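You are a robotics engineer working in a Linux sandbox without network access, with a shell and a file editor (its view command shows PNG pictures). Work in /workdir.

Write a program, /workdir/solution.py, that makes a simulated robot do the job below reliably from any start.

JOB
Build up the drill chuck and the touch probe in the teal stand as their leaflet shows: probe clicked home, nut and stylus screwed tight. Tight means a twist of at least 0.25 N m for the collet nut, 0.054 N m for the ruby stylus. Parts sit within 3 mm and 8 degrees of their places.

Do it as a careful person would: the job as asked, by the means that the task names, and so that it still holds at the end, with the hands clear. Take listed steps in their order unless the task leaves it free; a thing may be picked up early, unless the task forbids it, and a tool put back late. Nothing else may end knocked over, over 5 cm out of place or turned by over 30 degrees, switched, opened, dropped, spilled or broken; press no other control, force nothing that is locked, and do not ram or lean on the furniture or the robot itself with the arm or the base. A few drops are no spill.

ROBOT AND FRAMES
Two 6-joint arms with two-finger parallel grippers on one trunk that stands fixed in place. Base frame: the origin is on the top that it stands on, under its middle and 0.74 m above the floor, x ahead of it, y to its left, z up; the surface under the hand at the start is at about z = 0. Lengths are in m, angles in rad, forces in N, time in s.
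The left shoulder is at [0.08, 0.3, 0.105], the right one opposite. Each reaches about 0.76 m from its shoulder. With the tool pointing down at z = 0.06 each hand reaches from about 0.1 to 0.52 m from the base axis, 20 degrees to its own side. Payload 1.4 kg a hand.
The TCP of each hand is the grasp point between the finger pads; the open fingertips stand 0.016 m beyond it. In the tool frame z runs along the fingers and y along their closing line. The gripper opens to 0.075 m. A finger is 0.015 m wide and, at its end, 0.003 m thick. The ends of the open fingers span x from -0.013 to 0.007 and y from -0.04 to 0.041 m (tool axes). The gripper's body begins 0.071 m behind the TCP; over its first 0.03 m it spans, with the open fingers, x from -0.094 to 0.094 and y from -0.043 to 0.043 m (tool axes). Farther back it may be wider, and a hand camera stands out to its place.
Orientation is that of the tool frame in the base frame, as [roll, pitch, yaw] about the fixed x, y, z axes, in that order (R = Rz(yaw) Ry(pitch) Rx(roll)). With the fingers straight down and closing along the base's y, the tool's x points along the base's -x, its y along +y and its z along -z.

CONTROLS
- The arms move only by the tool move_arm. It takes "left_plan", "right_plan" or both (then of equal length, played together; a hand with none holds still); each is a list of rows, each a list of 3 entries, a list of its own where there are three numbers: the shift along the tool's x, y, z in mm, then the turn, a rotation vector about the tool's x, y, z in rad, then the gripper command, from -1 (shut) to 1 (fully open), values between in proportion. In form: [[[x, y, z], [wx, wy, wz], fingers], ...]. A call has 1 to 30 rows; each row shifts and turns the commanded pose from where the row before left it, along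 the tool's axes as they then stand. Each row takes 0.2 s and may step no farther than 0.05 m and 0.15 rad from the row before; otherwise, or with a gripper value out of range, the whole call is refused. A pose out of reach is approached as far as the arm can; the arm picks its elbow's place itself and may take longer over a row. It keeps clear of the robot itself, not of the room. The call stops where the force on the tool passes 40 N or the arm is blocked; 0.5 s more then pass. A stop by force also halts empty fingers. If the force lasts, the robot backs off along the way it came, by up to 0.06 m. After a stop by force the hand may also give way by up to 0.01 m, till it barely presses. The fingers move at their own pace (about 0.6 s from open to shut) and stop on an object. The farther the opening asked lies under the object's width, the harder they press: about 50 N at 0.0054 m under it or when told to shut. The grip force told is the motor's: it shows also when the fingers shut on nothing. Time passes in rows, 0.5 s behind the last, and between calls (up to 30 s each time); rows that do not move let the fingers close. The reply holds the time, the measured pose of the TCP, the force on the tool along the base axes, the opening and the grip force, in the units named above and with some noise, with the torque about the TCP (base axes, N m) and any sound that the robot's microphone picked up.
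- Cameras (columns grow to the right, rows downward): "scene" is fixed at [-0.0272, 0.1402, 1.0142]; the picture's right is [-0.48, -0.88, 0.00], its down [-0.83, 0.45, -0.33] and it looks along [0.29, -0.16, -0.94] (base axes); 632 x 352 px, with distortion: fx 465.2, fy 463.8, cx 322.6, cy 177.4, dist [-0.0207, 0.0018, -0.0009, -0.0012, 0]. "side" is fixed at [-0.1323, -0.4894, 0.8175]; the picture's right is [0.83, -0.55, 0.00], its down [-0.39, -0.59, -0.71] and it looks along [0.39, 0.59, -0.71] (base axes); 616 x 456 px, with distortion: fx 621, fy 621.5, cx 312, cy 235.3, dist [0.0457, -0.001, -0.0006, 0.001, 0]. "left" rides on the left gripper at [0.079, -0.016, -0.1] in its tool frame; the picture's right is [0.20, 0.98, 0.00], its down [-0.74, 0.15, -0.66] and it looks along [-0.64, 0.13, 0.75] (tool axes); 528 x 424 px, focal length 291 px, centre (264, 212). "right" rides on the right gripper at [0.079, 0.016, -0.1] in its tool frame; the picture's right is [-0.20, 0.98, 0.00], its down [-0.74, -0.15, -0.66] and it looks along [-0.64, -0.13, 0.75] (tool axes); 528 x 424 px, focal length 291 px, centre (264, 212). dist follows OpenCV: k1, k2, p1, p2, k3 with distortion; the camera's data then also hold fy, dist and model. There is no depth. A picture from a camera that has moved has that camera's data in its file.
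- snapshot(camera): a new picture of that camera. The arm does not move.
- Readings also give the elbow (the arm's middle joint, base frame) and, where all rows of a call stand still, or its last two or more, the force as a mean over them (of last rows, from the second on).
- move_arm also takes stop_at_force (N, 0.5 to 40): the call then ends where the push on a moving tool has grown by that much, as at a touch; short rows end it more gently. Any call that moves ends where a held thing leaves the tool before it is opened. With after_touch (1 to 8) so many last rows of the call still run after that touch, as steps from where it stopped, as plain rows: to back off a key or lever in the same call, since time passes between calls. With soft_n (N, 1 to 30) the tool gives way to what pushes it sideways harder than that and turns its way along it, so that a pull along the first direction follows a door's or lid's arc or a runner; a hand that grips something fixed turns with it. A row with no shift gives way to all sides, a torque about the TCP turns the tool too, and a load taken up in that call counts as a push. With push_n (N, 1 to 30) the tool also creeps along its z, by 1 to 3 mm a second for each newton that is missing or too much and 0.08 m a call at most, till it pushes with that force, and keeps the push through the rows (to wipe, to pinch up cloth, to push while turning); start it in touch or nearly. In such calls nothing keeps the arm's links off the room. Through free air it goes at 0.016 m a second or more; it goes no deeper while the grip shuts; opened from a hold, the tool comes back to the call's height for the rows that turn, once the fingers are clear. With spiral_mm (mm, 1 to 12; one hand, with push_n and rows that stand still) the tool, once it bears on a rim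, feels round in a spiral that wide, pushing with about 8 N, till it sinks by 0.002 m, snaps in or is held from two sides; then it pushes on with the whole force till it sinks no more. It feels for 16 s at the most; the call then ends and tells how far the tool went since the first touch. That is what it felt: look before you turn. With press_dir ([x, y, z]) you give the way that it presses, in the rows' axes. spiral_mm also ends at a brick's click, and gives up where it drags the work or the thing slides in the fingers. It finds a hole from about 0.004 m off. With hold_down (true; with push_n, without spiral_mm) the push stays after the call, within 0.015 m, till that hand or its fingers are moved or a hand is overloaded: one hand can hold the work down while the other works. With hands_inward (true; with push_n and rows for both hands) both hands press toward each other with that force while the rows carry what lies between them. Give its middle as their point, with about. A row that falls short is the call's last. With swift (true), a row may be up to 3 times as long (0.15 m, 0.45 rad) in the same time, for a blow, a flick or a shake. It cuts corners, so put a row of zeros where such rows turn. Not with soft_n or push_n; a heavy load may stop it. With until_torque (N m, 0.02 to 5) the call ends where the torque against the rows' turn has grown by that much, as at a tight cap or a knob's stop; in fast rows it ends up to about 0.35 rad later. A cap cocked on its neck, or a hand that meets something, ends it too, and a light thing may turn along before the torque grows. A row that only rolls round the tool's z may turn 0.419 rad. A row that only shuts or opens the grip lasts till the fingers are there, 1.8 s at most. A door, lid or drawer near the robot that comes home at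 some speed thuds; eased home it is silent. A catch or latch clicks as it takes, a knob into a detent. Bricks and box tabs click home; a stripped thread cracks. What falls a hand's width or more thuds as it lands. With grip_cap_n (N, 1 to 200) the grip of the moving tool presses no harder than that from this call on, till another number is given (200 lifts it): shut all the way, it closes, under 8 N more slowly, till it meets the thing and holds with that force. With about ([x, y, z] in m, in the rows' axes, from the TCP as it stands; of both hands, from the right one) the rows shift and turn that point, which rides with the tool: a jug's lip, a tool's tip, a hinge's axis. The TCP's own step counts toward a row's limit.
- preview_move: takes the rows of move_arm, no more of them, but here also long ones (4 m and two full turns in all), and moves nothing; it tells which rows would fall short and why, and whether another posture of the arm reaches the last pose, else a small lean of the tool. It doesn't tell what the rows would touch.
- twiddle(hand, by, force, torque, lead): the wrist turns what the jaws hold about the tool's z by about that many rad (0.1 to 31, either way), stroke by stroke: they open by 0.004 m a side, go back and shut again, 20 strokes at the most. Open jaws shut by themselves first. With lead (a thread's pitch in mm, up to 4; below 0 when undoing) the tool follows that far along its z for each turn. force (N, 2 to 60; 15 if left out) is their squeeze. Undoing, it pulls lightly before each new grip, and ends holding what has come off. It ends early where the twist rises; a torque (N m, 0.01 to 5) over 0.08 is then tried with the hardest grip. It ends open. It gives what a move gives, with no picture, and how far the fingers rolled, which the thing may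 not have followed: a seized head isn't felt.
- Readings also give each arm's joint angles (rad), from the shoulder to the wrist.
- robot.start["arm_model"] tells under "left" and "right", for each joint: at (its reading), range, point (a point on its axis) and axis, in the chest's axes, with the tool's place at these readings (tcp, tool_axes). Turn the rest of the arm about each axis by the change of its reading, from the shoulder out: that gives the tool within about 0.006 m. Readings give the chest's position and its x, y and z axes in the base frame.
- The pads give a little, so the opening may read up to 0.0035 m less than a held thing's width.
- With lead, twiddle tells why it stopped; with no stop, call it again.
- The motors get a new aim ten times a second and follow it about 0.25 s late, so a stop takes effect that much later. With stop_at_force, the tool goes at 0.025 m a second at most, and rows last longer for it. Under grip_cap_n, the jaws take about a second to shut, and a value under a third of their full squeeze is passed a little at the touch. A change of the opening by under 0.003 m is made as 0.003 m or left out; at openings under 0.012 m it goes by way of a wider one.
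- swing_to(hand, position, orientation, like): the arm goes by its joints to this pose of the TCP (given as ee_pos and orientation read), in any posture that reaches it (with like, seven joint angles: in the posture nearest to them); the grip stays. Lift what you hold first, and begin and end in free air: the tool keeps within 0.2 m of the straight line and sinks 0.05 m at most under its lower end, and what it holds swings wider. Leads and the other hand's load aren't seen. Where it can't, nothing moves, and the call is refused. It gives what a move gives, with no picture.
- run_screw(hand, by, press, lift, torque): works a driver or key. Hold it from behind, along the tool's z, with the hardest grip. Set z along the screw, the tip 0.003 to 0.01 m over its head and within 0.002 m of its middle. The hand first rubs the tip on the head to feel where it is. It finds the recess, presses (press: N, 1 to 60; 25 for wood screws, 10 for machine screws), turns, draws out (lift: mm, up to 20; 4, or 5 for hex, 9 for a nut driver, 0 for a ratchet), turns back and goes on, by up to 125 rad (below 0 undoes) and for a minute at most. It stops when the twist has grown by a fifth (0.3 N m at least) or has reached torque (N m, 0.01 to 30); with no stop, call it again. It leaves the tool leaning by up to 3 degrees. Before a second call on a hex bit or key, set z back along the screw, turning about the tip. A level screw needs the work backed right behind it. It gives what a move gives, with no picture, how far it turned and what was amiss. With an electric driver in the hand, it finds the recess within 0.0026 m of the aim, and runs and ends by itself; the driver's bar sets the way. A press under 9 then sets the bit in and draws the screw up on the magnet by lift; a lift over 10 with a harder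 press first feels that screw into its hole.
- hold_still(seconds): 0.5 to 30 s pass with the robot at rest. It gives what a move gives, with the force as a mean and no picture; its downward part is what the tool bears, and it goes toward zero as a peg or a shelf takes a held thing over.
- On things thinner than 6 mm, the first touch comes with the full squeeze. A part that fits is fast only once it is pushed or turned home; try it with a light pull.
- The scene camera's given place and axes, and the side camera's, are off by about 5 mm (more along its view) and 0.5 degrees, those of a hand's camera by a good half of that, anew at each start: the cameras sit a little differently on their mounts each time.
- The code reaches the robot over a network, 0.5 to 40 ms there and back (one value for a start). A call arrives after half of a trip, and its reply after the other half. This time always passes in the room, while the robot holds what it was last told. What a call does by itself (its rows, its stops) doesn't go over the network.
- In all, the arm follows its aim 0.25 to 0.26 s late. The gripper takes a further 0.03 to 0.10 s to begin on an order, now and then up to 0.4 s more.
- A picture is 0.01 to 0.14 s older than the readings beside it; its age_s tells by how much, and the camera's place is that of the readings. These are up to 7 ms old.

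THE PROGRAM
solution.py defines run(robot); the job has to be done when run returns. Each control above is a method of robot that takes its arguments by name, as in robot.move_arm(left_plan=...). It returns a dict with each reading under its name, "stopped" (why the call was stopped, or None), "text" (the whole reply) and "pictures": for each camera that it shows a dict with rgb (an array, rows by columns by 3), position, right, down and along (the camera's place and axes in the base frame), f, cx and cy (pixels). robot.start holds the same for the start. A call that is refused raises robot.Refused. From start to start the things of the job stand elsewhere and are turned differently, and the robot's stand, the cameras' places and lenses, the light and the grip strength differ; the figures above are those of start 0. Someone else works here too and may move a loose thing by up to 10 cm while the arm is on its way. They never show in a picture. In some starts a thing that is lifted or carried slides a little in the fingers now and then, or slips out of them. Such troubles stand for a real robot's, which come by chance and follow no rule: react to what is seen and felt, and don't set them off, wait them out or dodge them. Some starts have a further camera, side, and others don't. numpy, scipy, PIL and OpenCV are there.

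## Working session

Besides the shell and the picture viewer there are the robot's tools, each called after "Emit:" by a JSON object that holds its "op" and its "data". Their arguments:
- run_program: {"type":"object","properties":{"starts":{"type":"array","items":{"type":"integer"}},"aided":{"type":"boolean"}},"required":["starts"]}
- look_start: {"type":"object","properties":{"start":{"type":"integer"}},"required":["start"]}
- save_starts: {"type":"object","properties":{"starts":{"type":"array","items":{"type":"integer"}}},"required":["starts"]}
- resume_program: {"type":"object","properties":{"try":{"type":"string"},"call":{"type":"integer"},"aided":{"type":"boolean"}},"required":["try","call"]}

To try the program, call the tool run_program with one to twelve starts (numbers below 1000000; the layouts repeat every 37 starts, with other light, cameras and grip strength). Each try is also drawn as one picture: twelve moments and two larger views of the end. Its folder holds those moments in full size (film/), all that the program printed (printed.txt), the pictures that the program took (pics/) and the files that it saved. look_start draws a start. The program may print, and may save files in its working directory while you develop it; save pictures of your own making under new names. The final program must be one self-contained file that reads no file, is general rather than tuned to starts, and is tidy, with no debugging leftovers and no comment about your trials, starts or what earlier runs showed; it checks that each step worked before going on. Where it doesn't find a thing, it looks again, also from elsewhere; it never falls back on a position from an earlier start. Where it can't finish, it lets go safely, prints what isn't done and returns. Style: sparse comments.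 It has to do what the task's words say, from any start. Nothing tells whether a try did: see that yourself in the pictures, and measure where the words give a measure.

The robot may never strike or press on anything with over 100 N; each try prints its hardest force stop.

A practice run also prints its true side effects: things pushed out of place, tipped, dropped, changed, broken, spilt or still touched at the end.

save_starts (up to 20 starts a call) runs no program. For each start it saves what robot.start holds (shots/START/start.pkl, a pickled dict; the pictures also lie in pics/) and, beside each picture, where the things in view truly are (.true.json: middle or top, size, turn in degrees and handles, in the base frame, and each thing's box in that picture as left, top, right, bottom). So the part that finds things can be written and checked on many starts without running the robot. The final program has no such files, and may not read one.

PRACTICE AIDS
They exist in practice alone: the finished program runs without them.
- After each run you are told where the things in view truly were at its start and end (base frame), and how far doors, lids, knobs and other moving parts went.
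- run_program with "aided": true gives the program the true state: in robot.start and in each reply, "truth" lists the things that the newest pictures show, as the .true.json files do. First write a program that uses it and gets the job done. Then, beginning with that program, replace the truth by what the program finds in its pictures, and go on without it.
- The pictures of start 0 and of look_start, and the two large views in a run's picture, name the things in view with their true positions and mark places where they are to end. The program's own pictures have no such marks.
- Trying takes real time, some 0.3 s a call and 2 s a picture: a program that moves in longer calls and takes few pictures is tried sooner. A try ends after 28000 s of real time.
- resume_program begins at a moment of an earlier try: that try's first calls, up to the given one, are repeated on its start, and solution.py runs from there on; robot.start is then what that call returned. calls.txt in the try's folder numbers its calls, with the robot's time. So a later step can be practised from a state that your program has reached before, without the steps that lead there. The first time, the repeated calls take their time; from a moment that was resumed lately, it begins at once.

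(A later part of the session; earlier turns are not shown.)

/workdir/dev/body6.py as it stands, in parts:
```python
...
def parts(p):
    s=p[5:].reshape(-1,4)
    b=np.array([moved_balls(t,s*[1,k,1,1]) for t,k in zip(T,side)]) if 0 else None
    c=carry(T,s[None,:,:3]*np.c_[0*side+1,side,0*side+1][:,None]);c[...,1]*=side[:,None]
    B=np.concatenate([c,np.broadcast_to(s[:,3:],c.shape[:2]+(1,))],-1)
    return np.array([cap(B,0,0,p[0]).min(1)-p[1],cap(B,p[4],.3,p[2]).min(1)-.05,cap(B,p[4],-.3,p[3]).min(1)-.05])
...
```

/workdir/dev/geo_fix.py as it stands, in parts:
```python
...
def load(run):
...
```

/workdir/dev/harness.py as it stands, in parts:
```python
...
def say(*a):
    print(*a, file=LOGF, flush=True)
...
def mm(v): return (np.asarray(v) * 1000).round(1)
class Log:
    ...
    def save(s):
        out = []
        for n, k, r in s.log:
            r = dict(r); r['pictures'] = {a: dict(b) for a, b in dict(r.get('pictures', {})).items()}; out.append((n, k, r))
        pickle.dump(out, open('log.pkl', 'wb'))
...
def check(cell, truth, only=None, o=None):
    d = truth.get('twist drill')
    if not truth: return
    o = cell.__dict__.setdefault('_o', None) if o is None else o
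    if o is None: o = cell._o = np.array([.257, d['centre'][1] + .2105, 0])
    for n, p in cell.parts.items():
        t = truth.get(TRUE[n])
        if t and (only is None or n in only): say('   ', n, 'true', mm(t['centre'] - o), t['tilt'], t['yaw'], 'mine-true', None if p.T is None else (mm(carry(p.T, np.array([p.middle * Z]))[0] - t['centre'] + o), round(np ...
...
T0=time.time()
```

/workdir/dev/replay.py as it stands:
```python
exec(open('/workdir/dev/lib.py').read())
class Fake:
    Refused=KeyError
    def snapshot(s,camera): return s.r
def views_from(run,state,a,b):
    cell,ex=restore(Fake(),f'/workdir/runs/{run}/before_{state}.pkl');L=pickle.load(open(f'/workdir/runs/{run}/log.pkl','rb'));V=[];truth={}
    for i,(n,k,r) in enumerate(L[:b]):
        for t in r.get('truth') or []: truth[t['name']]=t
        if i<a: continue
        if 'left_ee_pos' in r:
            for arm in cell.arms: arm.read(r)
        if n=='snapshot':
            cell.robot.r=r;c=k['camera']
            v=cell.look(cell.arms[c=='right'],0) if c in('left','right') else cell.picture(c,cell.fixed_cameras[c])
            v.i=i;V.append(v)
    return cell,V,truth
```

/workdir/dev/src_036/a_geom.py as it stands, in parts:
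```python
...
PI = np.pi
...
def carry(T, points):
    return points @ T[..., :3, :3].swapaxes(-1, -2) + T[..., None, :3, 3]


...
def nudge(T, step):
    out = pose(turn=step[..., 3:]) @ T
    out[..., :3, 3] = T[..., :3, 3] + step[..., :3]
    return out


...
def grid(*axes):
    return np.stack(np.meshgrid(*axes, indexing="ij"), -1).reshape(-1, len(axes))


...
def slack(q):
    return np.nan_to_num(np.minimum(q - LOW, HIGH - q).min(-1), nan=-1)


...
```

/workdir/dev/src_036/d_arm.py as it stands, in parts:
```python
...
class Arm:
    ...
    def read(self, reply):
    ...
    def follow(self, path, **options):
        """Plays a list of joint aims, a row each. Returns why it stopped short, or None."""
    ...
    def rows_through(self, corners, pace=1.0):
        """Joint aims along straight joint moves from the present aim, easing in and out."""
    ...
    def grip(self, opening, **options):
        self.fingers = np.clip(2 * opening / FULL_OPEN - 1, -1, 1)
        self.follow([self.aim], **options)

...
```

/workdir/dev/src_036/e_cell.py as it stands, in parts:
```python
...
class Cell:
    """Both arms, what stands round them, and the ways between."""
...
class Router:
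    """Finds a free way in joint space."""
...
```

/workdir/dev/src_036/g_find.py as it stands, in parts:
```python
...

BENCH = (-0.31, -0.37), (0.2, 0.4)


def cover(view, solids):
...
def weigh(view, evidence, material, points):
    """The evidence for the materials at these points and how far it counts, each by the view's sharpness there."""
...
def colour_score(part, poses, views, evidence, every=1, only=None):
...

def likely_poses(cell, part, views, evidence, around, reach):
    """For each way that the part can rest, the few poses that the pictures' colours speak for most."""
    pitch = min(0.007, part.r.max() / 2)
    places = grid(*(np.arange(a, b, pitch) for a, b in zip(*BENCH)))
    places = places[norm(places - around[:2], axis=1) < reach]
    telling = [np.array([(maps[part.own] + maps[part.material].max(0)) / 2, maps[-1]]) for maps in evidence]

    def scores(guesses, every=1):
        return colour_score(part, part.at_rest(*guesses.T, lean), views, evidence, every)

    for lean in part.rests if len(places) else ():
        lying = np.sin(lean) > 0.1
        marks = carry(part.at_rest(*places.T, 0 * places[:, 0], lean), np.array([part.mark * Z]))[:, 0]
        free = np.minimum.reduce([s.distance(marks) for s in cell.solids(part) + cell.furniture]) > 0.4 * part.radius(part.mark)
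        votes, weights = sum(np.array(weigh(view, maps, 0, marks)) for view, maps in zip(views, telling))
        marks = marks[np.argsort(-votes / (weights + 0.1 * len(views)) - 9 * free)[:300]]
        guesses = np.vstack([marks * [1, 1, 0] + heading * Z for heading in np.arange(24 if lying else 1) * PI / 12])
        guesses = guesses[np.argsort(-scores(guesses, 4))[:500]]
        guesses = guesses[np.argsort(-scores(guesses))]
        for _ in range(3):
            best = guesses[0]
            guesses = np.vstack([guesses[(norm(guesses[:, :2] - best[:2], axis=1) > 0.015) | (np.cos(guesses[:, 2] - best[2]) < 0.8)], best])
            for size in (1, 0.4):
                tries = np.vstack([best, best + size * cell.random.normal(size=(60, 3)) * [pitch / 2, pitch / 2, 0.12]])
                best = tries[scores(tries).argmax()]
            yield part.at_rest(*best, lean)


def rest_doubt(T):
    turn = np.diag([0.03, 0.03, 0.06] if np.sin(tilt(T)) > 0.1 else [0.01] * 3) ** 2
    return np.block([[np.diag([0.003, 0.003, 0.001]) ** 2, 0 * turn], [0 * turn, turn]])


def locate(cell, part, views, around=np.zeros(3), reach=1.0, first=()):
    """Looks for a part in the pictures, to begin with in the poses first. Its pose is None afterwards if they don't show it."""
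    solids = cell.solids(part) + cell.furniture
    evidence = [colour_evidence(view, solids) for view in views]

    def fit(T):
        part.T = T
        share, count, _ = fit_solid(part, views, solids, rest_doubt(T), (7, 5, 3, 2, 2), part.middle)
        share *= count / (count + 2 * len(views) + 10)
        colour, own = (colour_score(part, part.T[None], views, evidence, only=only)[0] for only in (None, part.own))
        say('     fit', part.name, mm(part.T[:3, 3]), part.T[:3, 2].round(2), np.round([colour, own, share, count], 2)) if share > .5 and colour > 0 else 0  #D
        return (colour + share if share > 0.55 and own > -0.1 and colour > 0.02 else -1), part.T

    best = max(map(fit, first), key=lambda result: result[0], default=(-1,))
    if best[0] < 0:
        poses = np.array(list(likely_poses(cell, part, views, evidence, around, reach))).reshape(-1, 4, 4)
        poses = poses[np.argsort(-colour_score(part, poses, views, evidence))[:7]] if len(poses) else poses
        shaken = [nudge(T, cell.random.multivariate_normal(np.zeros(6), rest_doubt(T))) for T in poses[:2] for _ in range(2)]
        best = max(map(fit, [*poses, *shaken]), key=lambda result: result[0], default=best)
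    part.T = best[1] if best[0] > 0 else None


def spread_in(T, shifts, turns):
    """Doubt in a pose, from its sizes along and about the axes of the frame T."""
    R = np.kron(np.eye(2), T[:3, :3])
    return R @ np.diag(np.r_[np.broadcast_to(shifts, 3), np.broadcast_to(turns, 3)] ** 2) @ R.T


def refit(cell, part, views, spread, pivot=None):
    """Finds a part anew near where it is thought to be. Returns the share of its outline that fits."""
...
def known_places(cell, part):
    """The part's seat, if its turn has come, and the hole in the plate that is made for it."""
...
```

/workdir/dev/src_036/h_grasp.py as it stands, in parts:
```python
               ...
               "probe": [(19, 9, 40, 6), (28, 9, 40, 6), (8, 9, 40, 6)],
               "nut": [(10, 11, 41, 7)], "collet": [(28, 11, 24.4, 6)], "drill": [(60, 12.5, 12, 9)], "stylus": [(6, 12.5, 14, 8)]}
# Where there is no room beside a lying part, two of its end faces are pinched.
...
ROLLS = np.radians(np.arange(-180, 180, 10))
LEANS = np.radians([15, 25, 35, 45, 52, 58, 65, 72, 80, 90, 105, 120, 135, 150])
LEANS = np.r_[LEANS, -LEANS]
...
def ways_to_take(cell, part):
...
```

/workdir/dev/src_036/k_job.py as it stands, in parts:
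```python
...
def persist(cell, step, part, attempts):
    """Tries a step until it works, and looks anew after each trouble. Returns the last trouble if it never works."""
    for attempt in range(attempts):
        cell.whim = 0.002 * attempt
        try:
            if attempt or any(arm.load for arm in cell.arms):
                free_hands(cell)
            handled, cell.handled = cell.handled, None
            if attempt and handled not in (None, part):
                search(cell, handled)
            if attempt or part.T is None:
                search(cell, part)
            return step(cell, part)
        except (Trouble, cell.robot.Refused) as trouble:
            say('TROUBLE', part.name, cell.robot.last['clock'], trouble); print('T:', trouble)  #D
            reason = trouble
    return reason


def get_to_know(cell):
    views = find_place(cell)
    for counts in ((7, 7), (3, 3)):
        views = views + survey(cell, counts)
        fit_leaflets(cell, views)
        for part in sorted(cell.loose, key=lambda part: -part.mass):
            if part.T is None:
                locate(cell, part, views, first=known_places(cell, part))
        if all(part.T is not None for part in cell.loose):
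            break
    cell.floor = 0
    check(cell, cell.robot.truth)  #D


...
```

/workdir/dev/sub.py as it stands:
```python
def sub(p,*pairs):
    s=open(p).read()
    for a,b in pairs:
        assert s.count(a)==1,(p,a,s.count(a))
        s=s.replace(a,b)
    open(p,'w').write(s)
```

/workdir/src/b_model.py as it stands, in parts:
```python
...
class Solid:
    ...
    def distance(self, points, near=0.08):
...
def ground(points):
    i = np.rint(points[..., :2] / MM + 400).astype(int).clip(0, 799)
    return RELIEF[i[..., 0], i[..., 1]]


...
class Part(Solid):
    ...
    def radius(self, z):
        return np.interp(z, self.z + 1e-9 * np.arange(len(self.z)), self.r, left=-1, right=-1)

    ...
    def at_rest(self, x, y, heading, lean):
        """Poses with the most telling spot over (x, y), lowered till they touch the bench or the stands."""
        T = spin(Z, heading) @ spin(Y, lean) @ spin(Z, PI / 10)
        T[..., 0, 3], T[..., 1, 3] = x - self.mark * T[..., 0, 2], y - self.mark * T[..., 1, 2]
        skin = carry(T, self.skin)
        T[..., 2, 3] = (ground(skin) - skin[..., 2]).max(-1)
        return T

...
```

View /workdir/tmp/m.png

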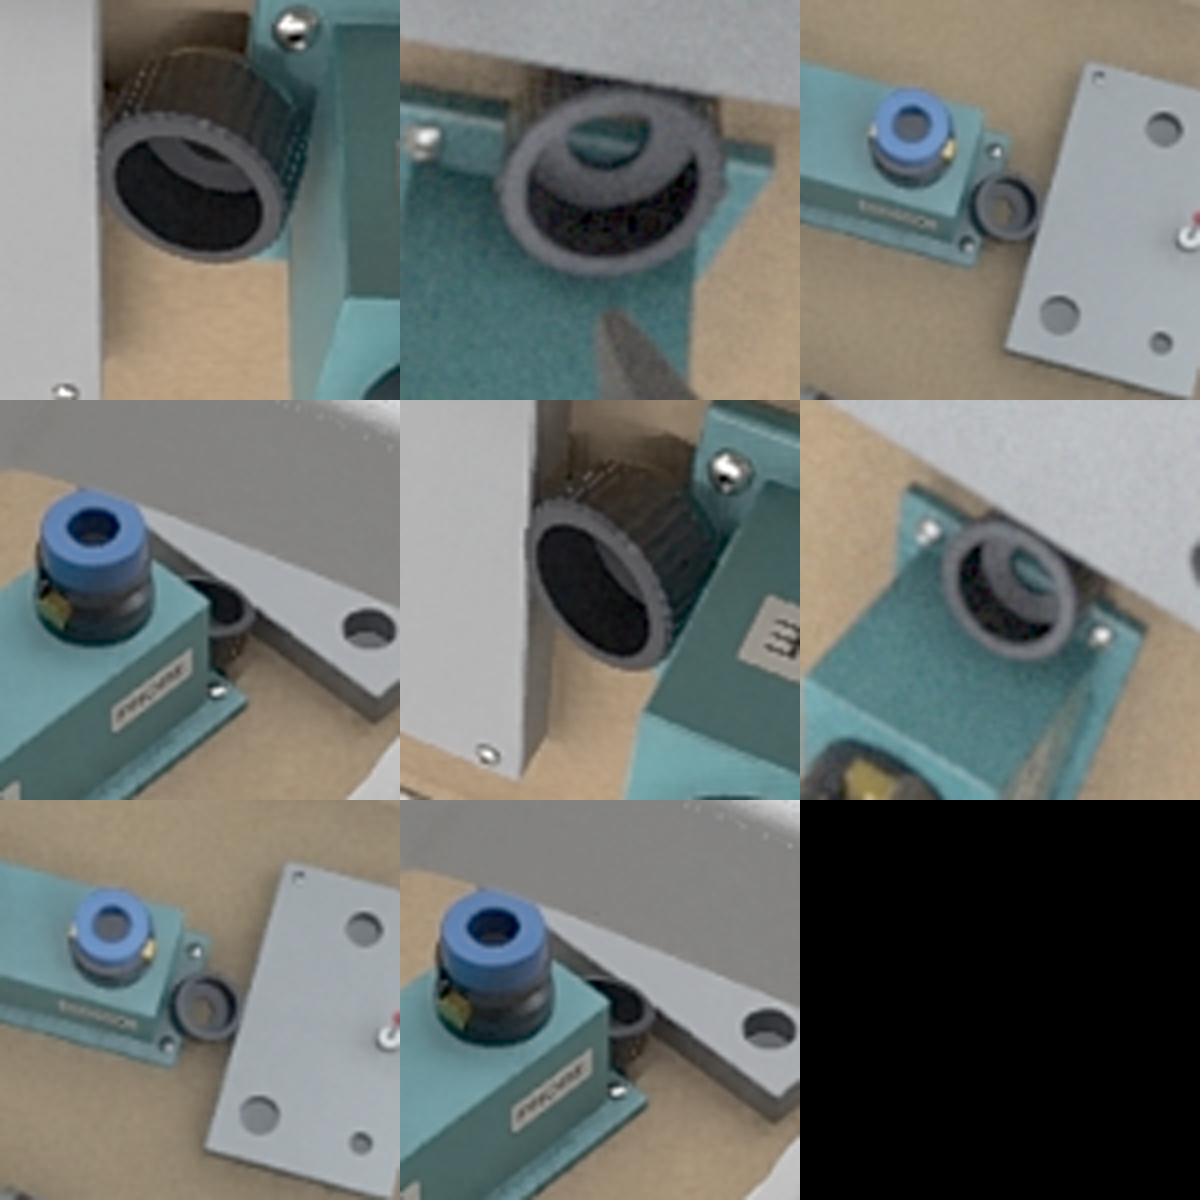

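```bash
cd /workdir && python - <<'E'
exec(open('dev/sub.py').read())
s=open('src/g_find.py').read()
a=s.index('def likely_poses(');b=s.index('def rest_doubt(')
s=s[:a]+'''def likely_poses(cell, part, views, evidence, around, reach, leans):
    """The poses at these leans that the pictures' colours speak for most, best first. An unusual lean needs a prop."""
    pitch, solids, poses = min(0.007, part.r.max() / 2), cell.solids(part) + cell.furniture, []
    places = grid(*(np.arange(a, b, pitch) for a, b in zip(*BENCH)), [0])
    places = places[norm(places[:, :2] - around[:2], axis=1) < reach]
    telling = [np.array([(maps[part.own] + maps[part.material].max(0)) / 2, maps[-1]]) for maps in evidence]

    def scores(guesses, every=1):
        return colour_score(part, part.at_rest(*guesses.T, lean), views, evidence, every)

    for lean in leans if len(places) else ():
        headings = np.arange(24 if np.sin(lean) > 0.1 else 1) * PI / 12
        height = (part.r * np.sin(lean) + (part.mark - part.z) * np.cos(lean)).max()
        marks = places + (ground(places) + height)[:, None] * Z
        free = np.minimum.reduce([solid.distance(marks) for solid in solids]) > 0.4 * part.radius(part.mark)
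        votes, weights = sum(np.array(weigh(view, maps, 0, marks)) for view, maps in zip(views, telling))
        marks = marks[np.argsort(-votes / (weights + 0.1 * len(views)) - 9 * free)[:300 if lean in part.rests else 80]]
        guesses = np.vstack([marks * [1, 1, 0] + heading * Z for heading in headings])
        guesses = guesses[np.argsort(-scores(guesses, 4))[:500]]
        guesses = guesses[np.argsort(-scores(guesses))]
        for _ in range(3):
            best = guesses[0]
            guesses = np.vstack([guesses[(norm(guesses[:, :2] - best[:2], axis=1) > 0.015) | (np.cos(guesses[:, 2] - best[2]) < 0.8)], best])
            for size in (1, 0.4):
                tries = np.vstack([best, best + size * cell.random.normal(size=(60, 3)) * [pitch / 2, pitch / 2, 0.12]])
                best = tries[scores(tries).argmax()]
            T = part.at_rest(*best, lean)
            poses += [T] * bool(lean in part.rests or touches_something(cell, part, T))
    return [poses[i] for i in np.argsort(-colour_score(part, np.array(poses), views, evidence))] if poses else []


def touches_something(cell, part, T):
    return min(solid.distance(carry(T, part.skin)).min() for solid in cell.solids(part) + cell.furniture) < 0.004


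'''+s[b:]
open('src/g_find.py','w').write(s)
sub('src/g_find.py',('''    best = max(map(fit, first), key=lambda result: result[0], default=(-1,))
    if best[0] < 0:
        poses = np.array(list(likely_poses(cell, part, views, evidence, around, reach))).reshape(-1, 4, 4)
        poses = poses[np.argsort(-colour_score(part, poses, views, evidence))[:7]] if len(poses) else poses
        shaken = [nudge(T, cell.random.multivariate_normal(np.zeros(6), rest_doubt(T))) for T in poses[:2] for _ in range(2)]
        best = max(map(fit, [*poses, *shaken]), key=lambda result: result[0], default=best)
''','''    def fit_propped(T):
        part.T = T
        refit(cell, part, views, spread_in(T, 0.002, 0.0015 / norm([part.middle - part.z[0], part.r.max()]) + 0.04))
        score, T = fit(part.T)
        return score - 0.06, T

    def best_of(*results):
        return max(results, key=lambda result: result[0])

    best = best_of((-1, None), *map(fit, first))
    if best[0] < 0:
        poses = likely_poses(cell, part, views, evidence, around, reach, part.rests)[:7]
        shaken = [nudge(T, cell.random.multivariate_normal(np.zeros(6), rest_doubt(T))) for T in poses[:2] for _ in range(2)]
        best = best_of(best, *map(fit, poses + shaken))
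        if len(views) < 13 and (best[0] < 0 or touches_something(cell, part, best[1])):
            where = (around, reach) if best[0] < 0 else (best[1][:3, 3], 0.09)
            best = best_of(best, *map(fit_propped, likely_poses(cell, part, views, evidence, *where, PROPPED)[:8]))
'''),
('''BENCH = (-0.31, -0.37), (0.2, 0.4)
''','''BENCH = (-0.31, -0.37), (0.2, 0.4)
PROPPED = np.radians([14, 28, 42, 56, 70, 80, 100, 110, 124, 138, 152, 166])
'''))
E
cat > dev/t18.py <<'E'
exec(open('/workdir/dev/replay.py').read())
cell,V,truth=views_from('036_start34','nut',506,533)
p=cell.parts['nut']
for W in (V[:4],V[4:]):
    t0=time.time();locate(cell,p,W,np.array([.036,-.079,0]),.17);print(time.time()-t0,p.T[:3,2]);check(cell,truth,['nut'])
    picks=ways_to_take(cell,p)
    for g in picks: print(g.arm.name,mm(g.along),np.degrees(g.lean).round(),mm(g.room),g.endwise)
E
python dev/t18.py
```

```text
     fit nut [  -6.1 -105.1   30.9] [ 0.  0. -1.] [  0.65   0.71   0.55 285.  ]
     fit nut [  -5.6 -101.3    9. ] [ 0. -0.  1.] [  0.65   0.7    0.52 312.  ]
     fit nut [  -1.1 -115.8   18.1] [-0.32  0.95 -0.03] [  0.66   0.72   0.51 306.  ]
     fit nut [  -4.8 -105.3   29.9] [ 0.  0. -1.] [  0.63   0.67   0.54 285.  ]
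     fit nut [  -7.3 -101.2   31.1] [-0.01 -0.01 -1.  ] [  0.66   0.72   0.5  301.  ]
     fit nut [  -5.7 -101.3    9. ] [0. 0. 1.] [  0.66   0.71   0.53 312.  ]
     fit nut [  -5.4 -106.3   28.4] [ 0.01  0.28 -0.96] [  0.68   0.73   0.78 287.  ]
     fit nut [  -5.5 -106.2   28.3] [ 0.02  0.28 -0.96] [  0.66   0.71   0.76 285.  ]
     fit nut [  -4.7 -110.5   27.6] [-0.07  0.67 -0.74] [  0.68   0.73   0.51 282.  ]
     fit nut [  -5.4 -106.3   28.4] [ 0.    0.28 -0.96] [  0.68   0.73   0.78 287.  ]
     fit nut [  -5.4 -106.4   28.4] [ 0.    0.28 -0.96] [  0.68   0.73   0.77 285.  ]
     fit nut [ -3.5 -98.9   5.4] [-0.14 -0.32  0.94] [  0.66   0.71   0.54 303.  ]
     fit nut [  -5.4 -106.4   28.4] [ 0.01  0.29 -0.96] [  0.69   0.74   0.77 286.  ]
     fit nut [  -5.4 -106.1   28.3] [ 0.01  0.28 -0.96] [  0.69   0.74   0.76 285.  ]
10.531862497329712 [ 0.0077  0.2807 -0.9598]
    nut true [  -5.  -103.5   18. ] 163 -118.0 mine-true (array([-0.3,  0.4, -0.6]), 164)
left 11.0 -150.0 -2.5 False
right 11.0 -150.0 -0.9 False
left 10.0 -150.0 -2.7 False
right 10.0 -150.0 1.2 False
     fit nut [  -5.1 -102.2   28.8] [ 0. -0. -1.] [  0.66   0.71   0.59 268.  ]
     fit nut [  -5.9 -104.9    6.7] [ 0. -0.  1.] [  0.52   0.56   0.54 302.  ]
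     fit nut [  -4.9 -102.2   28.5] [-0.   -0.01 -1.  ] [  0.67   0.73   0.59 267.  ]
     fit nut [  -4.9 -101.8   28.6] [-0.   -0.02 -1.  ] [  0.68   0.74   0.62 268.  ]
     fit nut [  -4.7 -106.7   27.9] [-0.01  0.32 -0.95] [  0.63   0.69   0.74 272.  ]
     fit nut [ -3.6 -99.4   5.5] [-0.14 -0.31  0.94] [  0.64   0.7    0.59 300.  ]
     fit nut [  -7.1 -110.3   27.5] [ 0.13  0.68 -0.72] [  0.63   0.68   0.57 287.  ]
     fit nut [  -4.8 -106.6   28.3] [-0.    0.29 -0.96] [  0.62   0.68   0.75 273.  ]
     fit nut [ -3.5 -97.4   8.7] [-0.16 -0.55  0.82] [  0.68   0.75   0.56 306.  ]
     fit nut [  -4.4 -101.1   10.8] [ 0.   -0.31  0.95] [  0.65   0.71   0.62 304.  ]
     fit nut [  -9.6 -104.3   27. ] [ 0.41  0.17 -0.9 ] [  0.6    0.65   0.54 262.  ]
     fit nut [ -6.  -92.8  12.8] [-0.05 -0.8   0.59] [  0.58   0.63   0.52 299.  ]
10.878252744674683 [-0.0018  0.2936 -0.9559]
    nut true [  -5.  -103.5   18. ] 163 -118.0 mine-true (array([ 0.2,  0.3, -0.7]), 163)
left 11.0 -150.0 -0.6 False
right 11.0 -150.0 -2.3 False
left 10.0 -150.0 -0.9 False
right 10.0 -150.0 0.6 False
```

```bash
cd /workdir && python - <<'E'
exec(open('dev/sub.py').read())
sub('src/g_find.py',('''reach=1.0, first=()):''','''reach=1.0, first=(), propped=True):'''),
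('''        if len(views) < 13 and (best''','''        if propped and (best'''))
sub('src/k_job.py',('''first=known_places(cell, part))''','''first=known_places(cell, part), propped=False)'''))
sub('src/h_grasp.py',('''"nut": [(10, 11, 41, 7)], "collet": [(28, 11, 24.4, 6)],''','''"nut": [(10, 11, 41, 7), (13, 12, 41, 7), (4, 12, 41, 7)], "collet": [(28, 11, 24.4, 6), (8, 11, 20.5, 8)],
              '''),
('135, 150])','135, 150, 165])'))
E
grep -n -A3 '^TIGHT' src/h_grasp.py; sed -n '/^TIGHT/,/^ROLLS/p' src/h_grasp.py
cat > dev/x6.py <<'E'
run_=run
travel_=Cell.travel
FELL=set();RNG=np.random.default_rng(int(time.time()))
def travel(self,arm,goal,pace=1.0):
    if arm.load and arm.load.name not in FELL and slack(goal)>0:
        way=Router(self,arm,goal).way()
        if way is not None:
            FELL.add(arm.load.name)
            rows=arm.rows_through(way[1:],pace);arm.follow(rows[:int(len(rows)*RNG.uniform(.15,.75))+1])
            say('DROP',arm.load.name,mm(arm.load.T[:3,3]),len(self.robot.log))
            arm.grip(arm.opening+.02);arm.grip(0)
    return travel_(self,arm,goal,pace)
Cell.travel=travel
persist_=persist
def persist(cell,step,part,attempts): return persist_(cell,step,part,min(attempts,5))
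def run(robot):
    r=Log(robot)
    try: run_(r)
    finally:
        say('END',r.last['clock'],len(r.log)-1,round(time.time()-T0));r.save()
E
sed -i "s/; print('T:', trouble)  #D/  #D/" src/k_job.py; ./build.sh x6
```

```text
9:TIGHT_GRIPS = {"chuck": [(10, 9, 46, 7), (37, 9, 31.5, 7), (-14, 9, 29.5, 7)],
10-               "shank": [(10, 9, 46, 7), (18, 9, 46, 6), (28, 9, 40, 7), (-14, 9, 29.5, 7)],
11-               "probe": [(19, 9, 40, 6), (28, 9, 40, 6), (8, 9, 40, 6)],
12-               "nut": [(10, 11, 41, 7), (13, 12, 41, 7), (4, 12, 41, 7)], "collet": [(28, 11, 24.4, 6), (8, 11, 20.5, 8)],
TIGHT_GRIPS = {"chuck": [(10, 9, 46, 7), (37, 9, 31.5, 7), (-14, 9, 29.5, 7)],
               "shank": [(10, 9, 46, 7), (18, 9, 46, 6), (28, 9, 40, 7), (-14, 9, 29.5, 7)],
               "probe": [(19, 9, 40, 6), (28, 9, 40, 6), (8, 9, 40, 6)],
               "nut": [(10, 11, 41, 7), (13, 12, 41, 7), (4, 12, 41, 7)], "collet": [(28, 11, 24.4, 6), (8, 11, 20.5, 8)],
               "drill": [(60, 12.5, 12, 9)], "stylus": [(6, 12.5, 14, 8)]}
# Where there is no room beside a lying part, two of its end faces are pinched.
END_GRIPS = {"chuck": [(10, 33, 20, 10)], "shank": [(18, 33, 36, 10)], "probe": [(16.5, 18.5, 57, 9)],
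             "nut": [(11.5, 26, 23, 10)], "collet": [(16, 16, 32, 10)], "drill": [], "stylus": []}
ROLLS = np.radians(np.arange(-180, 180, 10))
2156 solution.py
```

Emit:
{"op": "run_program", "data": {"starts": [3,5,8,12,15,17], "aided": true}}

```text
start 3: the program ran to its end; ended at 1338 s after 753 calls; force stops 0; side effects: none; picture: runs/037_start3/film.png
truly, at the start (base frame, m): collet chuck middle [0.122, 0.168, 0.019], turned 24.0 degrees; gold collet middle [0.375, 0.179, 0.016], turned 25.0 degrees; twist drill middle [0.199, -0.14, 0.052], turned -90.0 degrees; probe shank middle [0.169, 0.11, 0.02], turned -62.0 degrees; collet nut middle [0.254, -0.084, 0.032], turned -82.0 degrees; touch probe middle [0.351, -0.027, 0.02], turned -49.0 degrees; ruby stylus middle [0.261, -0.14, 0.047], turned -90.0 degrees; aluminium billet middle [0.301, -0.3, 0.018], turned -2.0 degrees; brass wedge middle [0.303, -0.219, 0.016], turned -87.0 degrees; leaflet middle [0.517, 0.14, 0.133], turned -88.0 degrees; leaflet middle [0.514, -0.48, 0.133], turned -90.0 degrees; fixed jaw middle [0.21, -0.302, 0.011], turned -92.0 degrees; sliding jaw middle [0.21, -0.238, 0.011], turned -92.0 degrees; aluminium billet middle [0.301, -0.66, 0.018], turned 2.0 degrees; fixed jaw middle [0.21, -0.658, 0.011], turned 92.0 degrees
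truly, at the end (base frame, m): collet chuck middle [0.257, 0.117, 0.071], turned 88.0 degrees; gold collet middle [0.257, 0.117, 0.125], turned 12.0 degrees; twist drill middle [0.277, -0.046, 0.006], turned 88.0 degrees; probe shank middle [0.257, 0.023, 0.064], turned 88.0 degrees; collet nut middle [0.072, 0.122, 0.021], turned -111.0 degrees; touch probe middle [0.176, 0.07, 0.02], turned -115.0 degrees; ruby stylus middle [0.261, -0.14, 0.047], turned -90.0 degrees; fixed jaw middle [0.21, -0.302, 0.011], turned -92.0 degrees; aluminium billet middle [0.301, -0.3, 0.018], turned -2.0 degrees; sliding jaw middle [0.21, -0.238, 0.011], turned -92.0 degrees; brass wedge middle [0.303, -0.219, 0.016], turned -87.0 degrees; fixed jaw middle [0.21, -0.658, 0.011], turned 92.0 degrees; leaflet middle [0.514, -0.48, 0.133], turned -90.0 degrees; aluminium billet middle [0.301, -0.66, 0.018], turned 2.0 degrees; sliding jaw middle [0.21, -0.722, 0.011], turned 92.0 degrees
Stopped because the hands can't get at the drill. Not built in: drill, nut, probe, stylus.

start 5: the program ran to its end; ended at 1166 s after 665 calls; force stops 0; side effects: none; picture: runs/037_start5/film.png
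truly, at the start (base frame, m): collet chuck middle [0.349, 0.193, 0.023], turned -117.0 degrees; gold collet middle [0.364, 0.098, 0.016], turned -148.0 degrees; twist drill middle [0.199, -0.04, 0.052], turned -90.0 degrees; probe shank middle [0.226, 0.419, 0.02], turned 169.0 degrees; collet nut middle [0.253, 0.017, 0.032], turned -91.0 degrees; touch probe middle [0.163, 0.204, 0.02], turned 5.0 degrees; ruby stylus middle [0.261, -0.04, 0.047], turned -90.0 degrees; leaflet middle [0.512, 0.235, 0.133], turned -86.0 degrees; leaflet middle [0.514, -0.38, 0.133], turned -90.0 degrees; aluminium billet middle [0.301, -0.2, 0.018], turned -2.0 degrees; brass wedge middle [0.303, -0.119, 0.016], turned -87.0 degrees; fixed jaw middle [0.21, -0.202, 0.011], turned -92.0 degrees; sliding jaw middle [0.21, -0.138, 0.011], turned -92.0 degrees; aluminium billet middle [0.301, -0.56, 0.018], turned 2.0 degrees; fixed jaw middle [0.21, -0.558, 0.011], turned 92.0 degrees; sliding jaw middle [0.21, -0.622, 0.011], turned 92.0 degrees
truly, at the end (base frame, m): collet chuck middle [0.257, 0.217, 0.071], turned -91.0 degrees; gold collet middle [0.257, 0.218, 0.124], turned -122.0 degrees; twist drill middle [0.216, 0.056, 0.006], turned 83.0 degrees; probe shank middle [0.257, 0.123, 0.064], turned -92.0 degrees; collet nut middle [0.086, -0.101, 0.02], turned 119.0 degrees; touch probe middle [0.163, 0.204, 0.02], turned 5.0 degrees; ruby stylus middle [0.261, -0.04, 0.047], turned -90.0 degrees; fixed jaw middle [0.21, -0.558, 0.011], turned 92.0 degrees; aluminium billet middle [0.301, -0.56, 0.018], turned 2.0 degrees; sliding jaw middle [0.21, -0.622, 0.011], turned 92.0 degrees; fixed jaw middle [0.21, -0.202, 0.011], turned -92.0 degrees; leaflet middle [0.514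, -0.38, 0.133], turned -90.0 degrees; aluminium billet middle [0.301, -0.2, 0.018], turned -2.0 degrees; sliding jaw middle [0.21, -0.138, 0.011], turned -92.0 degrees; leaflet middle [0.512, 0.235, 0.133], turned -86.0 degrees; brass wedge middle [0.303, -0.119, 0.016], turned -87.0 degrees
Stopped because the hands can't get at the drill. Not built in: drill, nut, probe, stylus.

start 8: the program ran to its end; ended at 1015 s after 440 calls; force stops 0; side effects: none; picture: runs/037_start8/film.png
truly, at the start (base frame, m): collet chuck middle [0.155, 0.19, 0.022], turned -98.0 degrees; gold collet middle [0.371, -0.157, 0.016], turned -30.0 degrees; twist drill middle [0.199, -0.24, 0.052], turned -90.0 degrees; probe shank middle [0.161, 0.052, 0.02], turned -125.0 degrees; collet nut middle [0.259, -0.181, 0.032], turned -83.0 degrees; touch probe middle [0.352, -0.074, 0.02], turned -120.0 degrees; ruby stylus middle [0.261, -0.24, 0.047], turned -90.0 degrees; brass wedge middle [0.303, -0.319, 0.016], turned -87.0 degrees; aluminium billet middle [0.301, -0.4, 0.018], turned -2.0 degrees; sliding jaw middle [0.21, -0.338, 0.011], turned -92.0 degrees; leaflet middle [0.516, -0.052, 0.133], turned -92.0 degrees; leaflet middle [0.514, -0.58, 0.133], turned -90.0 degrees
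truly, at the end (base frame, m): collet chuck middle [0.257, 0.017, 0.071], turned -92.0 degrees; gold collet middle [0.371, -0.157, 0.016], turned -30.0 degrees; twist drill middle [0.199, -0.24, 0.052], turned -90.0 degrees; probe shank middle [0.072, -0.029, 0.018], turned -161.0 degrees; collet nut middle [0.259, -0.181, 0.032], turned -83.0 degrees; touch probe middle [0.352, -0.074, 0.02], turned -120.0 degrees; ruby stylus middle [0.261, -0.24, 0.047], turned -90.0 degrees; fixed jaw middle [0.21, -0.402, 0.011], turned -92.0 degrees; aluminium billet middle [0.301, -0.4, 0.018], turned -2.0 degrees; sliding jaw middle [0.21, -0.338, 0.011], turned -92.0 degrees; brass wedge middle [0.303, -0.319, 0.016], turned -87.0 degrees; leaflet middle [0.514, -0.58, 0.133], turned -90.0 degrees; fixed jaw middle [0.21, -0.758, 0.011], turned 92.0 degrees; aluminium billet middle [0.301, -0.76, 0.018], turned 2.0 degrees
Stopped because the hands can't get at the shank. Not built in: shank, collet, drill, nut, probe, stylus.

start 12: the program ran to its end; ended at 754 s after 421 calls; force stops 0; side effects: none; picture: runs/037_start12/film.png
truly, at the start (base frame, m): collet chuck middle [0.364, 0.088, 0.023], turned -79.0 degrees; gold collet middle [0.18, 0.011, 0.016], turned 163.0 degrees; twist drill middle [0.199, -0.14, 0.052], turned -90.0 degrees; probe shank middle [0.153, 0.152, 0.022], turned -53.0 degrees; collet nut middle [0.277, -0.089, 0.032], turned -93.0 degrees; touch probe middle [0.402, -0.105, 0.02], turned -90.0 degrees; ruby stylus middle [0.261, -0.14, 0.047], turned -90.0 degrees; aluminium billet middle [0.301, -0.3, 0.018], turned -2.0 degrees; brass wedge middle [0.303, -0.219, 0.016], turned -87.0 degrees; leaflet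 middle [0.514, -0.48, 0.133], turned -90.0 degrees; fixed jaw middle [0.21, -0.302, 0.011], turned -92.0 degrees; sliding jaw middle [0.21, -0.238, 0.011], turned -92.0 degrees; leaflet middle [0.521, 0.163, 0.133], turned -81.0 degrees; aluminium billet middle [0.301, -0.66, 0.018], turned 2.0 degrees; fixed jaw middle [0.21, -0.658, 0.011], turned 92.0 degrees
truly, at the end (base frame, m): collet chuck middle [0.257, 0.117, 0.071], turned 89.0 degrees; gold collet middle [0.18, 0.011, 0.016], turned 163.0 degrees; twist drill middle [0.199, -0.14, 0.052], turned -90.0 degrees; probe shank middle [0.256, 0.024, 0.073], turned 144.0 degrees; collet nut middle [0.277, -0.089, 0.032], turned -93.0 degrees; touch probe middle [0.402, -0.105, 0.02], turned -90.0 degrees; ruby stylus middle [0.261, -0.14, 0.047], turned -90.0 degrees; brass wedge middle [0.303, -0.219, 0.016], turned -87.0 degrees; sliding jaw middle [0.21, -0.238, 0.011], turned -92.0 degrees; aluminium billet middle [0.301, -0.3, 0.018], turned -2.0 degrees; fixed jaw middle [0.21, -0.302, 0.011], turned -92.0 degrees; leaflet middle [0.521, 0.163, 0.133], turned -81.0 degrees
Stopped because row 1 steps farther than a row can; nothing moved. Not built in: shank, collet, drill, nut, probe, stylus.
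The hands are not clear: row 1 steps farther than a row can; nothing moved.

start 15: the program ran to its end; ended at 2432 s after 1470 calls; force stops 0; side effects: tp drill was dropped, not set down; tp nut was dropped, not set down; picture: runs/037_start15/film.png
truly, at the start (base frame, m): collet chuck middle [0.153, -0.048, 0.023], turned 128.0 degrees; gold collet middle [0.393, -0.078, 0.016], turned 98.0 degrees; twist drill middle [0.199, -0.14, 0.052], turned -90.0 degrees; probe shank middle [0.351, -0.006, 0.02], turned 0.0 degrees; collet nut middle [0.265, -0.092, 0.032], turned -100.0 degrees; touch probe middle [0.099, 0.142, 0.02], turned 24.0 degrees; ruby stylus middle [0.261, -0.14, 0.047], turned -90.0 degrees; aluminium billet middle [0.301, -0.3, 0.018], turned -2.0 degrees; brass wedge middle [0.303, -0.219, 0.016], turned -87.0 degrees; leaflet middle [0.514, -0.48, 0.133], turned -90.0 degrees; fixed jaw middle [0.21, -0.302, 0.011], turned -92.0 degrees; sliding jaw middle [0.21, -0.238, 0.011], turned -92.0 degrees; leaflet middle [0.527, 0.069, 0.133], turned -91.0 degrees; aluminium billet middle [0.301, -0.66, 0.018], turned 2.0 degrees; fixed jaw middle [0.21, -0.658, 0.011], turned 92.0 degrees
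truly, at the end (base frame, m): collet chuck middle [0.257, 0.117, 0.071], turned 88.0 degrees; gold collet middle [0.257, 0.117, 0.124], turned 155.0 degrees; twist drill middle [0.257, 0.117, 0.156], turned -36.0 degrees; probe shank middle [0.257, 0.023, 0.064], turned 88.0 degrees; collet nut middle [0.257, 0.117, 0.133], turned 81.0 degrees; touch probe middle [0.257, 0.023, 0.132], turned 39.0 degrees; ruby stylus middle [0.257, 0.023, 0.187], turned 31.0 degrees; fixed jaw middle [0.21, -0.302, 0.011], turned -92.0 degrees; aluminium billet middle [0.301, -0.3, 0.018], turned -2.0 degrees; sliding jaw middle [0.21, -0.238, 0.011], turned -92.0 degrees; brass wedge middle [0.303, -0.219, 0.016], turned -87.0 degrees; leaflet middle [0.514, -0.48, 0.133], turned -90.0 degrees; fixed jaw middle [0.21, -0.658, 0.011], turned 92.0 degrees; aluminium billet middle [0.301, -0.66, 0.018], turned 2.0 degrees; sliding jaw middle [0.21, -0.722, 0.011], turned 92.0 degrees

start 17: the program ran to its end; ended at 2361 s after 1506 calls; force stops 0; side effects: none; picture: runs/037_start17/film.png
truly, at the start (base frame, m): collet chuck middle [0.122, -0.02, 0.02], turned -122.0 degrees; gold collet middle [0.332, 0.039, 0.016], turned 78.0 degrees; twist drill middle [0.199, -0.14, 0.052], turned -90.0 degrees; probe shank middle [0.347, 0.149, 0.02], turned -46.0 degrees; collet nut middle [0.245, -0.082, 0.032], turned -82.0 degrees; touch probe middle [0.077, 0.159, 0.02], turned -19.0 degrees; ruby stylus middle [0.261, -0.14, 0.047], turned -90.0 degrees; aluminium billet middle [0.301, -0.3, 0.018], turned -2.0 degrees; brass wedge middle [0.303, -0.219, 0.016], turned -87.0 degrees; leaflet middle [0.514, -0.48, 0.133], turned -90.0 degrees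; fixed jaw middle [0.21, -0.302, 0.011], turned -92.0 degrees; sliding jaw middle [0.21, -0.238, 0.011], turned -92.0 degrees; leaflet middle [0.528, 0.065, 0.133], turned -88.0 degrees; aluminium billet middle [0.301, -0.66, 0.018], turned 2.0 degrees; fixed jaw middle [0.21, -0.658, 0.011], turned 92.0 degrees
truly, at the end (base frame, m): collet chuck middle [0.257, 0.117, 0.071], turned -92.0 degrees; twist drill middle [0.257, 0.117, 0.156], turned -159.0 degrees; probe shank middle [0.257, 0.023, 0.064], turned 88.0 degrees; collet nut middle [0.257, 0.117, 0.133], turned -128.0 degrees; touch probe middle [0.257, 0.023, 0.132], turned 81.0 degrees; ruby stylus middle [0.257, 0.023, 0.187], turned -180.0 degrees; fixed jaw middle [0.21, -0.302, 0.011], turned -92.0 degrees; aluminium billet middle [0.301, -0.3, 0.018], turned -2.0 degrees; sliding jaw middle [0.21, -0.238, 0.011], turned -92.0 degrees; brass wedge middle [0.303, -0.219, 0.016], turned -87.0 degrees; leaflet middle [0.514, -0.48, 0.133], turned -90.0 degrees; fixed jaw middle [0.21, -0.658, 0.011], turned 92.0 degrees; aluminium billet middle [0.301, -0.66, 0.018], turned 2.0 degrees; sliding jaw middle [0.21, -0.722, 0.011], turned 92.0 degrees
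```

```bash
cd /workdir; for s in 3 5 8 12 15 17; do echo "## $s"; grep -v '   fit\|leaflet' runs/037_start$s/dev.txt | awk '/^DROP/{p=$2; print; w=1; next} /TROUBLE/&&!/slipped/{print; next} w&&$1==p&&$2=="true"{print; w=0} /no way|held up|rescue /{print}' | cut -c1-140; done
```

```text
## 3
state before_rescue clock 118.2
  no way to take chuck left 10.0 52.0
  no way to take chuck left 10.0 65.0
DROP chuck [-82.1  74.6  77.7] 82
    chuck true [-76.   88.5  19. ] 76 26.0 mine-true (array([ 0.4,  0.8, -0.5]), 77)
DROP shank [-90.8  34.3  46.4] 223
    shank true [-96.   46.5  22. ] 90 -71.0 mine-true (array([-0.2,  1.2, -0.2]), 91)
DROP collet [85.1 99.9 63.5] 379
    collet true [76.  45.5 11. ] 82 -105.0 mine-true (array([0.5, 1.2, 0.1]), 83)
TROUBLE collet 826.4 the collet isn't home
DROP drill [ -44.  -105.4  102.6] 563
    drill true [  20.  -116.5    6. ] 90 88.0 mine-true (array([ 3.3, -1.9, -2.6]), 91)
DROP nut [ -21.4 -144.5   66.6] 606
    nut true [ -41.  -131.5   32. ] 0 -60.0 mine-true (array([-0. , -0.1, -0. ]), 0)
DROP probe [ -70.5 -111.5   62.7] 719
    probe true [-81.   -0.5  20. ] 90 -115.0 mine-true (array([-0.2,  0.4, -0.1]), 90)
TROUBLE drill 1302.8 the hands can't get at the drill
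TROUBLE drill 1338.4 the hands can't get at the drill
## 5
state before_rescue clock 121.5
DROP chuck [ 70.5 -85.2 125. ] 84
    chuck true [80.   3.5 20. ] 75 160.0 mine-true (array([ 0.9,  1.1, -0.3]), 76)
  no way to take chuck left 10.0 52.0
  no way to take shank left 10.0 52.0
DROP shank [-40.3 254.8  97.1] 258
    shank true [-195.   377.5   17. ] 76 13.0 mine-true (array([-2. ,  2.8,  0.1]), 77)
DROP collet [ 94.  -69.   23.9] 392
    collet true [108.  -67.5  11. ] 82 -71.0 mine-true (array([0.6, 1.9, 0.4]), 83)
DROP drill [-49.9 -94.1  77.5] 524
    drill true [ -41.  -114.5    6. ] 90 83.0 mine-true (array([14.7, -2.2, -1. ]), 88)
DROP nut [ -20.3 -140.4   63. ] 563
    nut true [ -20.  -139.5   32. ] 0 -94.0 mine-true (array([ 0. ,  0.1, -0.4]), 0)
TROUBLE drill 1068.4 the hands can't get at the drill
TROUBLE drill 1126.7 the hands can't get at the drill
TROUBLE drill 1166.0 the hands can't get at the drill
## 8
state before_rescue clock 132.4
DROP chuck [-94.  108.4  60.8] 81
    chuck true [-102.   137.5   20. ] 75 -107.0 mine-true (array([-0.8,  1. , -0.3]), 76)
  no way to take chuck left -14.0 -105.0
  no way to take shank right 10.0 -35.0
DROP shank [-64.9 -71.6 102.3] 270
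    shank true [-185.     0.5   18. ] 75 -161.0 mine-true (array([-0.1,  0.6, -0.5]), 75)
  no way to take shank right 18.0 72.0
  no way to take shank left 18.0 -65.0
  no way to take shank right 18.0 72.0
  no way to take shank left 18.0 -72.0
  no way to take shank left 28.0 -35.0
  no way to take shank left 28.0 -52.0
TROUBLE shank 628.9 the hands can't get at the shank
  no way to take shank right 18.0 72.0
  no way to take shank right 18.0 80.0
  no way to take shank left 18.0 -65.0
  no way to take shank right -14.0 120.0
  no way to take shank left 28.0 -45.0
  no way to take shank left 18.0 -72.0
  no way to take shank right 18.0 72.0
TROUBLE shank 768.0 the hands can't get at the shank
  no way to take shank right 18.0 72.0
  no way to take shank left 18.0 -65.0
  no way to take shank left 28.0 -35.0
  no way to take shank right 18.0 72.0
  no way to take shank left 18.0 -72.0
  no way to take shank left 28.0 -52.0
TROUBLE shank 873.6 the hands can't get at the shank
  no way to take shank right 18.0 80.0
  no way to take shank right 18.0 72.0
  no way to take shank left 18.0 -65.0
  no way to take shank right 18.0 72.0
  no way to take shank left 28.0 -52.0
  no way to take shank left 18.0 -80.0
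  no way to take shank left 28.0 -35.0
TROUBLE shank 1005.0 the hands can't get at the shank
## 12
state before_rescue clock 116.1
DROP chuck [111.8  37.3  66.4] 72
    chuck true [99.  24.5 23. ] 90 -54.0 mine-true (array([-0. ,  0.3, -0.3]), 90)
DROP shank [-96.9  39.5  45.4] 260
    shank true [-76.   77.5  23. ] 90 168.0 mine-true (array([-0.4,  1.1, -0.1]), 90)
TROUBLE shank 628.4 the shank isn't home
TROUBLE shank 694.1 row 1 steps farther than a row can; nothing moved
TROUBLE shank 713.8 row 1 steps farther than a row can; nothing moved
TROUBLE shank 752.6 row 1 steps farther than a row can; nothing moved
## 15
state before_rescue clock 127.6
DROP chuck [ -97.1 -126.4   58.1] 106
    chuck true [-110.   -49.5   22. ] 90 15.0 mine-true (array([-0.7,  0.2, -0.8]), 90)
DROP shank [ 81.9 -54.7 112.9] 309
    shank true [ 65.  -57.5  48. ] 130 -161.0 mine-true (array([-0.2, -0.1,  0.9]), 131)
DROP collet [ 68.9 -41.3  43.1] 508
    collet true [154.  -60.5  11. ] 82 31.0 mine-true (array([ 0.3,  0.6, -0.4]), 83)
DROP drill [ -2.5 -36.1 140.4] 673
    drill true [  87.  -144.5   26. ] 89 60.0 mine-true (array([-0.1,  1. , -0.3]), 89)
DROP nut [ 31.6 -61.5 132. ] 777
    nut true [160.    7.5  21. ] 90 -120.0 mine-true (array([0.6, 0.3, 0.2]), 90)
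TROUBLE nut 1468.1 the nut isn't where it was
DROP probe [-117.6   79.2   56.2] 1069
    probe true [-97.   93.5  20. ] 90 -55.0 mine-true (array([ 0.5,  0.8, -0.2]), 91)
DROP stylus [  -1.3 -167.6   44. ] 1244
    stylus true [  35.  -136.5   26. ] 94 100.0 mine-true (array([ 0.8, -0.2, -0. ]), 95)
## 17
state before_rescue clock 114.0
DROP chuck [-48.  -75.2 166. ] 77
    chuck true [-156.  -177.5   23. ] 90 85.0 mine-true (array([ 0. , -0.2, -0.9]), 90)
  no way to take chuck right 10.0 65.0
  no way to take chuck right 37.0 58.0
  no way to take chuck right 37.0 65.0
  no way to take chuck right 37.0 72.0
DROP shank [105.7   2.4  72.2] 313
    shank true [119.   70.5  17. ] 76 154.0 mine-true (array([0.4, 1.5, 0.3]), 77)
DROP collet [ 53.  -17.6  84. ] 516
    collet true [ 94.  108.5  11. ] 82 3.0 mine-true (array([-0.9,  3.4, -1. ]), 83)
DROP drill [-43.2 -91.9  87.1] 670
    drill true [  12.  -135.5   26. ] 89 15.0 mine-true (array([-29.8,   9.9,   7.2]), 125)
TROUBLE drill 1105.6 the fingers missed the nut
DROP nut [ -24.1 -148.4   58.5] 755
    nut true [ -29.  -144.5   32. ] 0 -124.0 mine-true (array([ 0.1,  0. , -0.5]), 1)
  no way to take probe left 19.0 -105.0
  no way to take probe left 28.0 -105.0
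  no way to take probe left 19.0 -90.0
DROP probe [-160.2   84.    41.9] 1080
    probe true [-142.    80.5   20. ] 90 -67.0 mine-true (array([-0.4,  0.5, -0.8]), 90)
  no way to take probe right 19.0 90.0
DROP stylus [  -6.4 -135.9   60.9] 1232
    stylus true [  -5.  -134.5   53. ] 0 -84.0 mine-true (array([0.3, 0. , 0.2]), 1)
```

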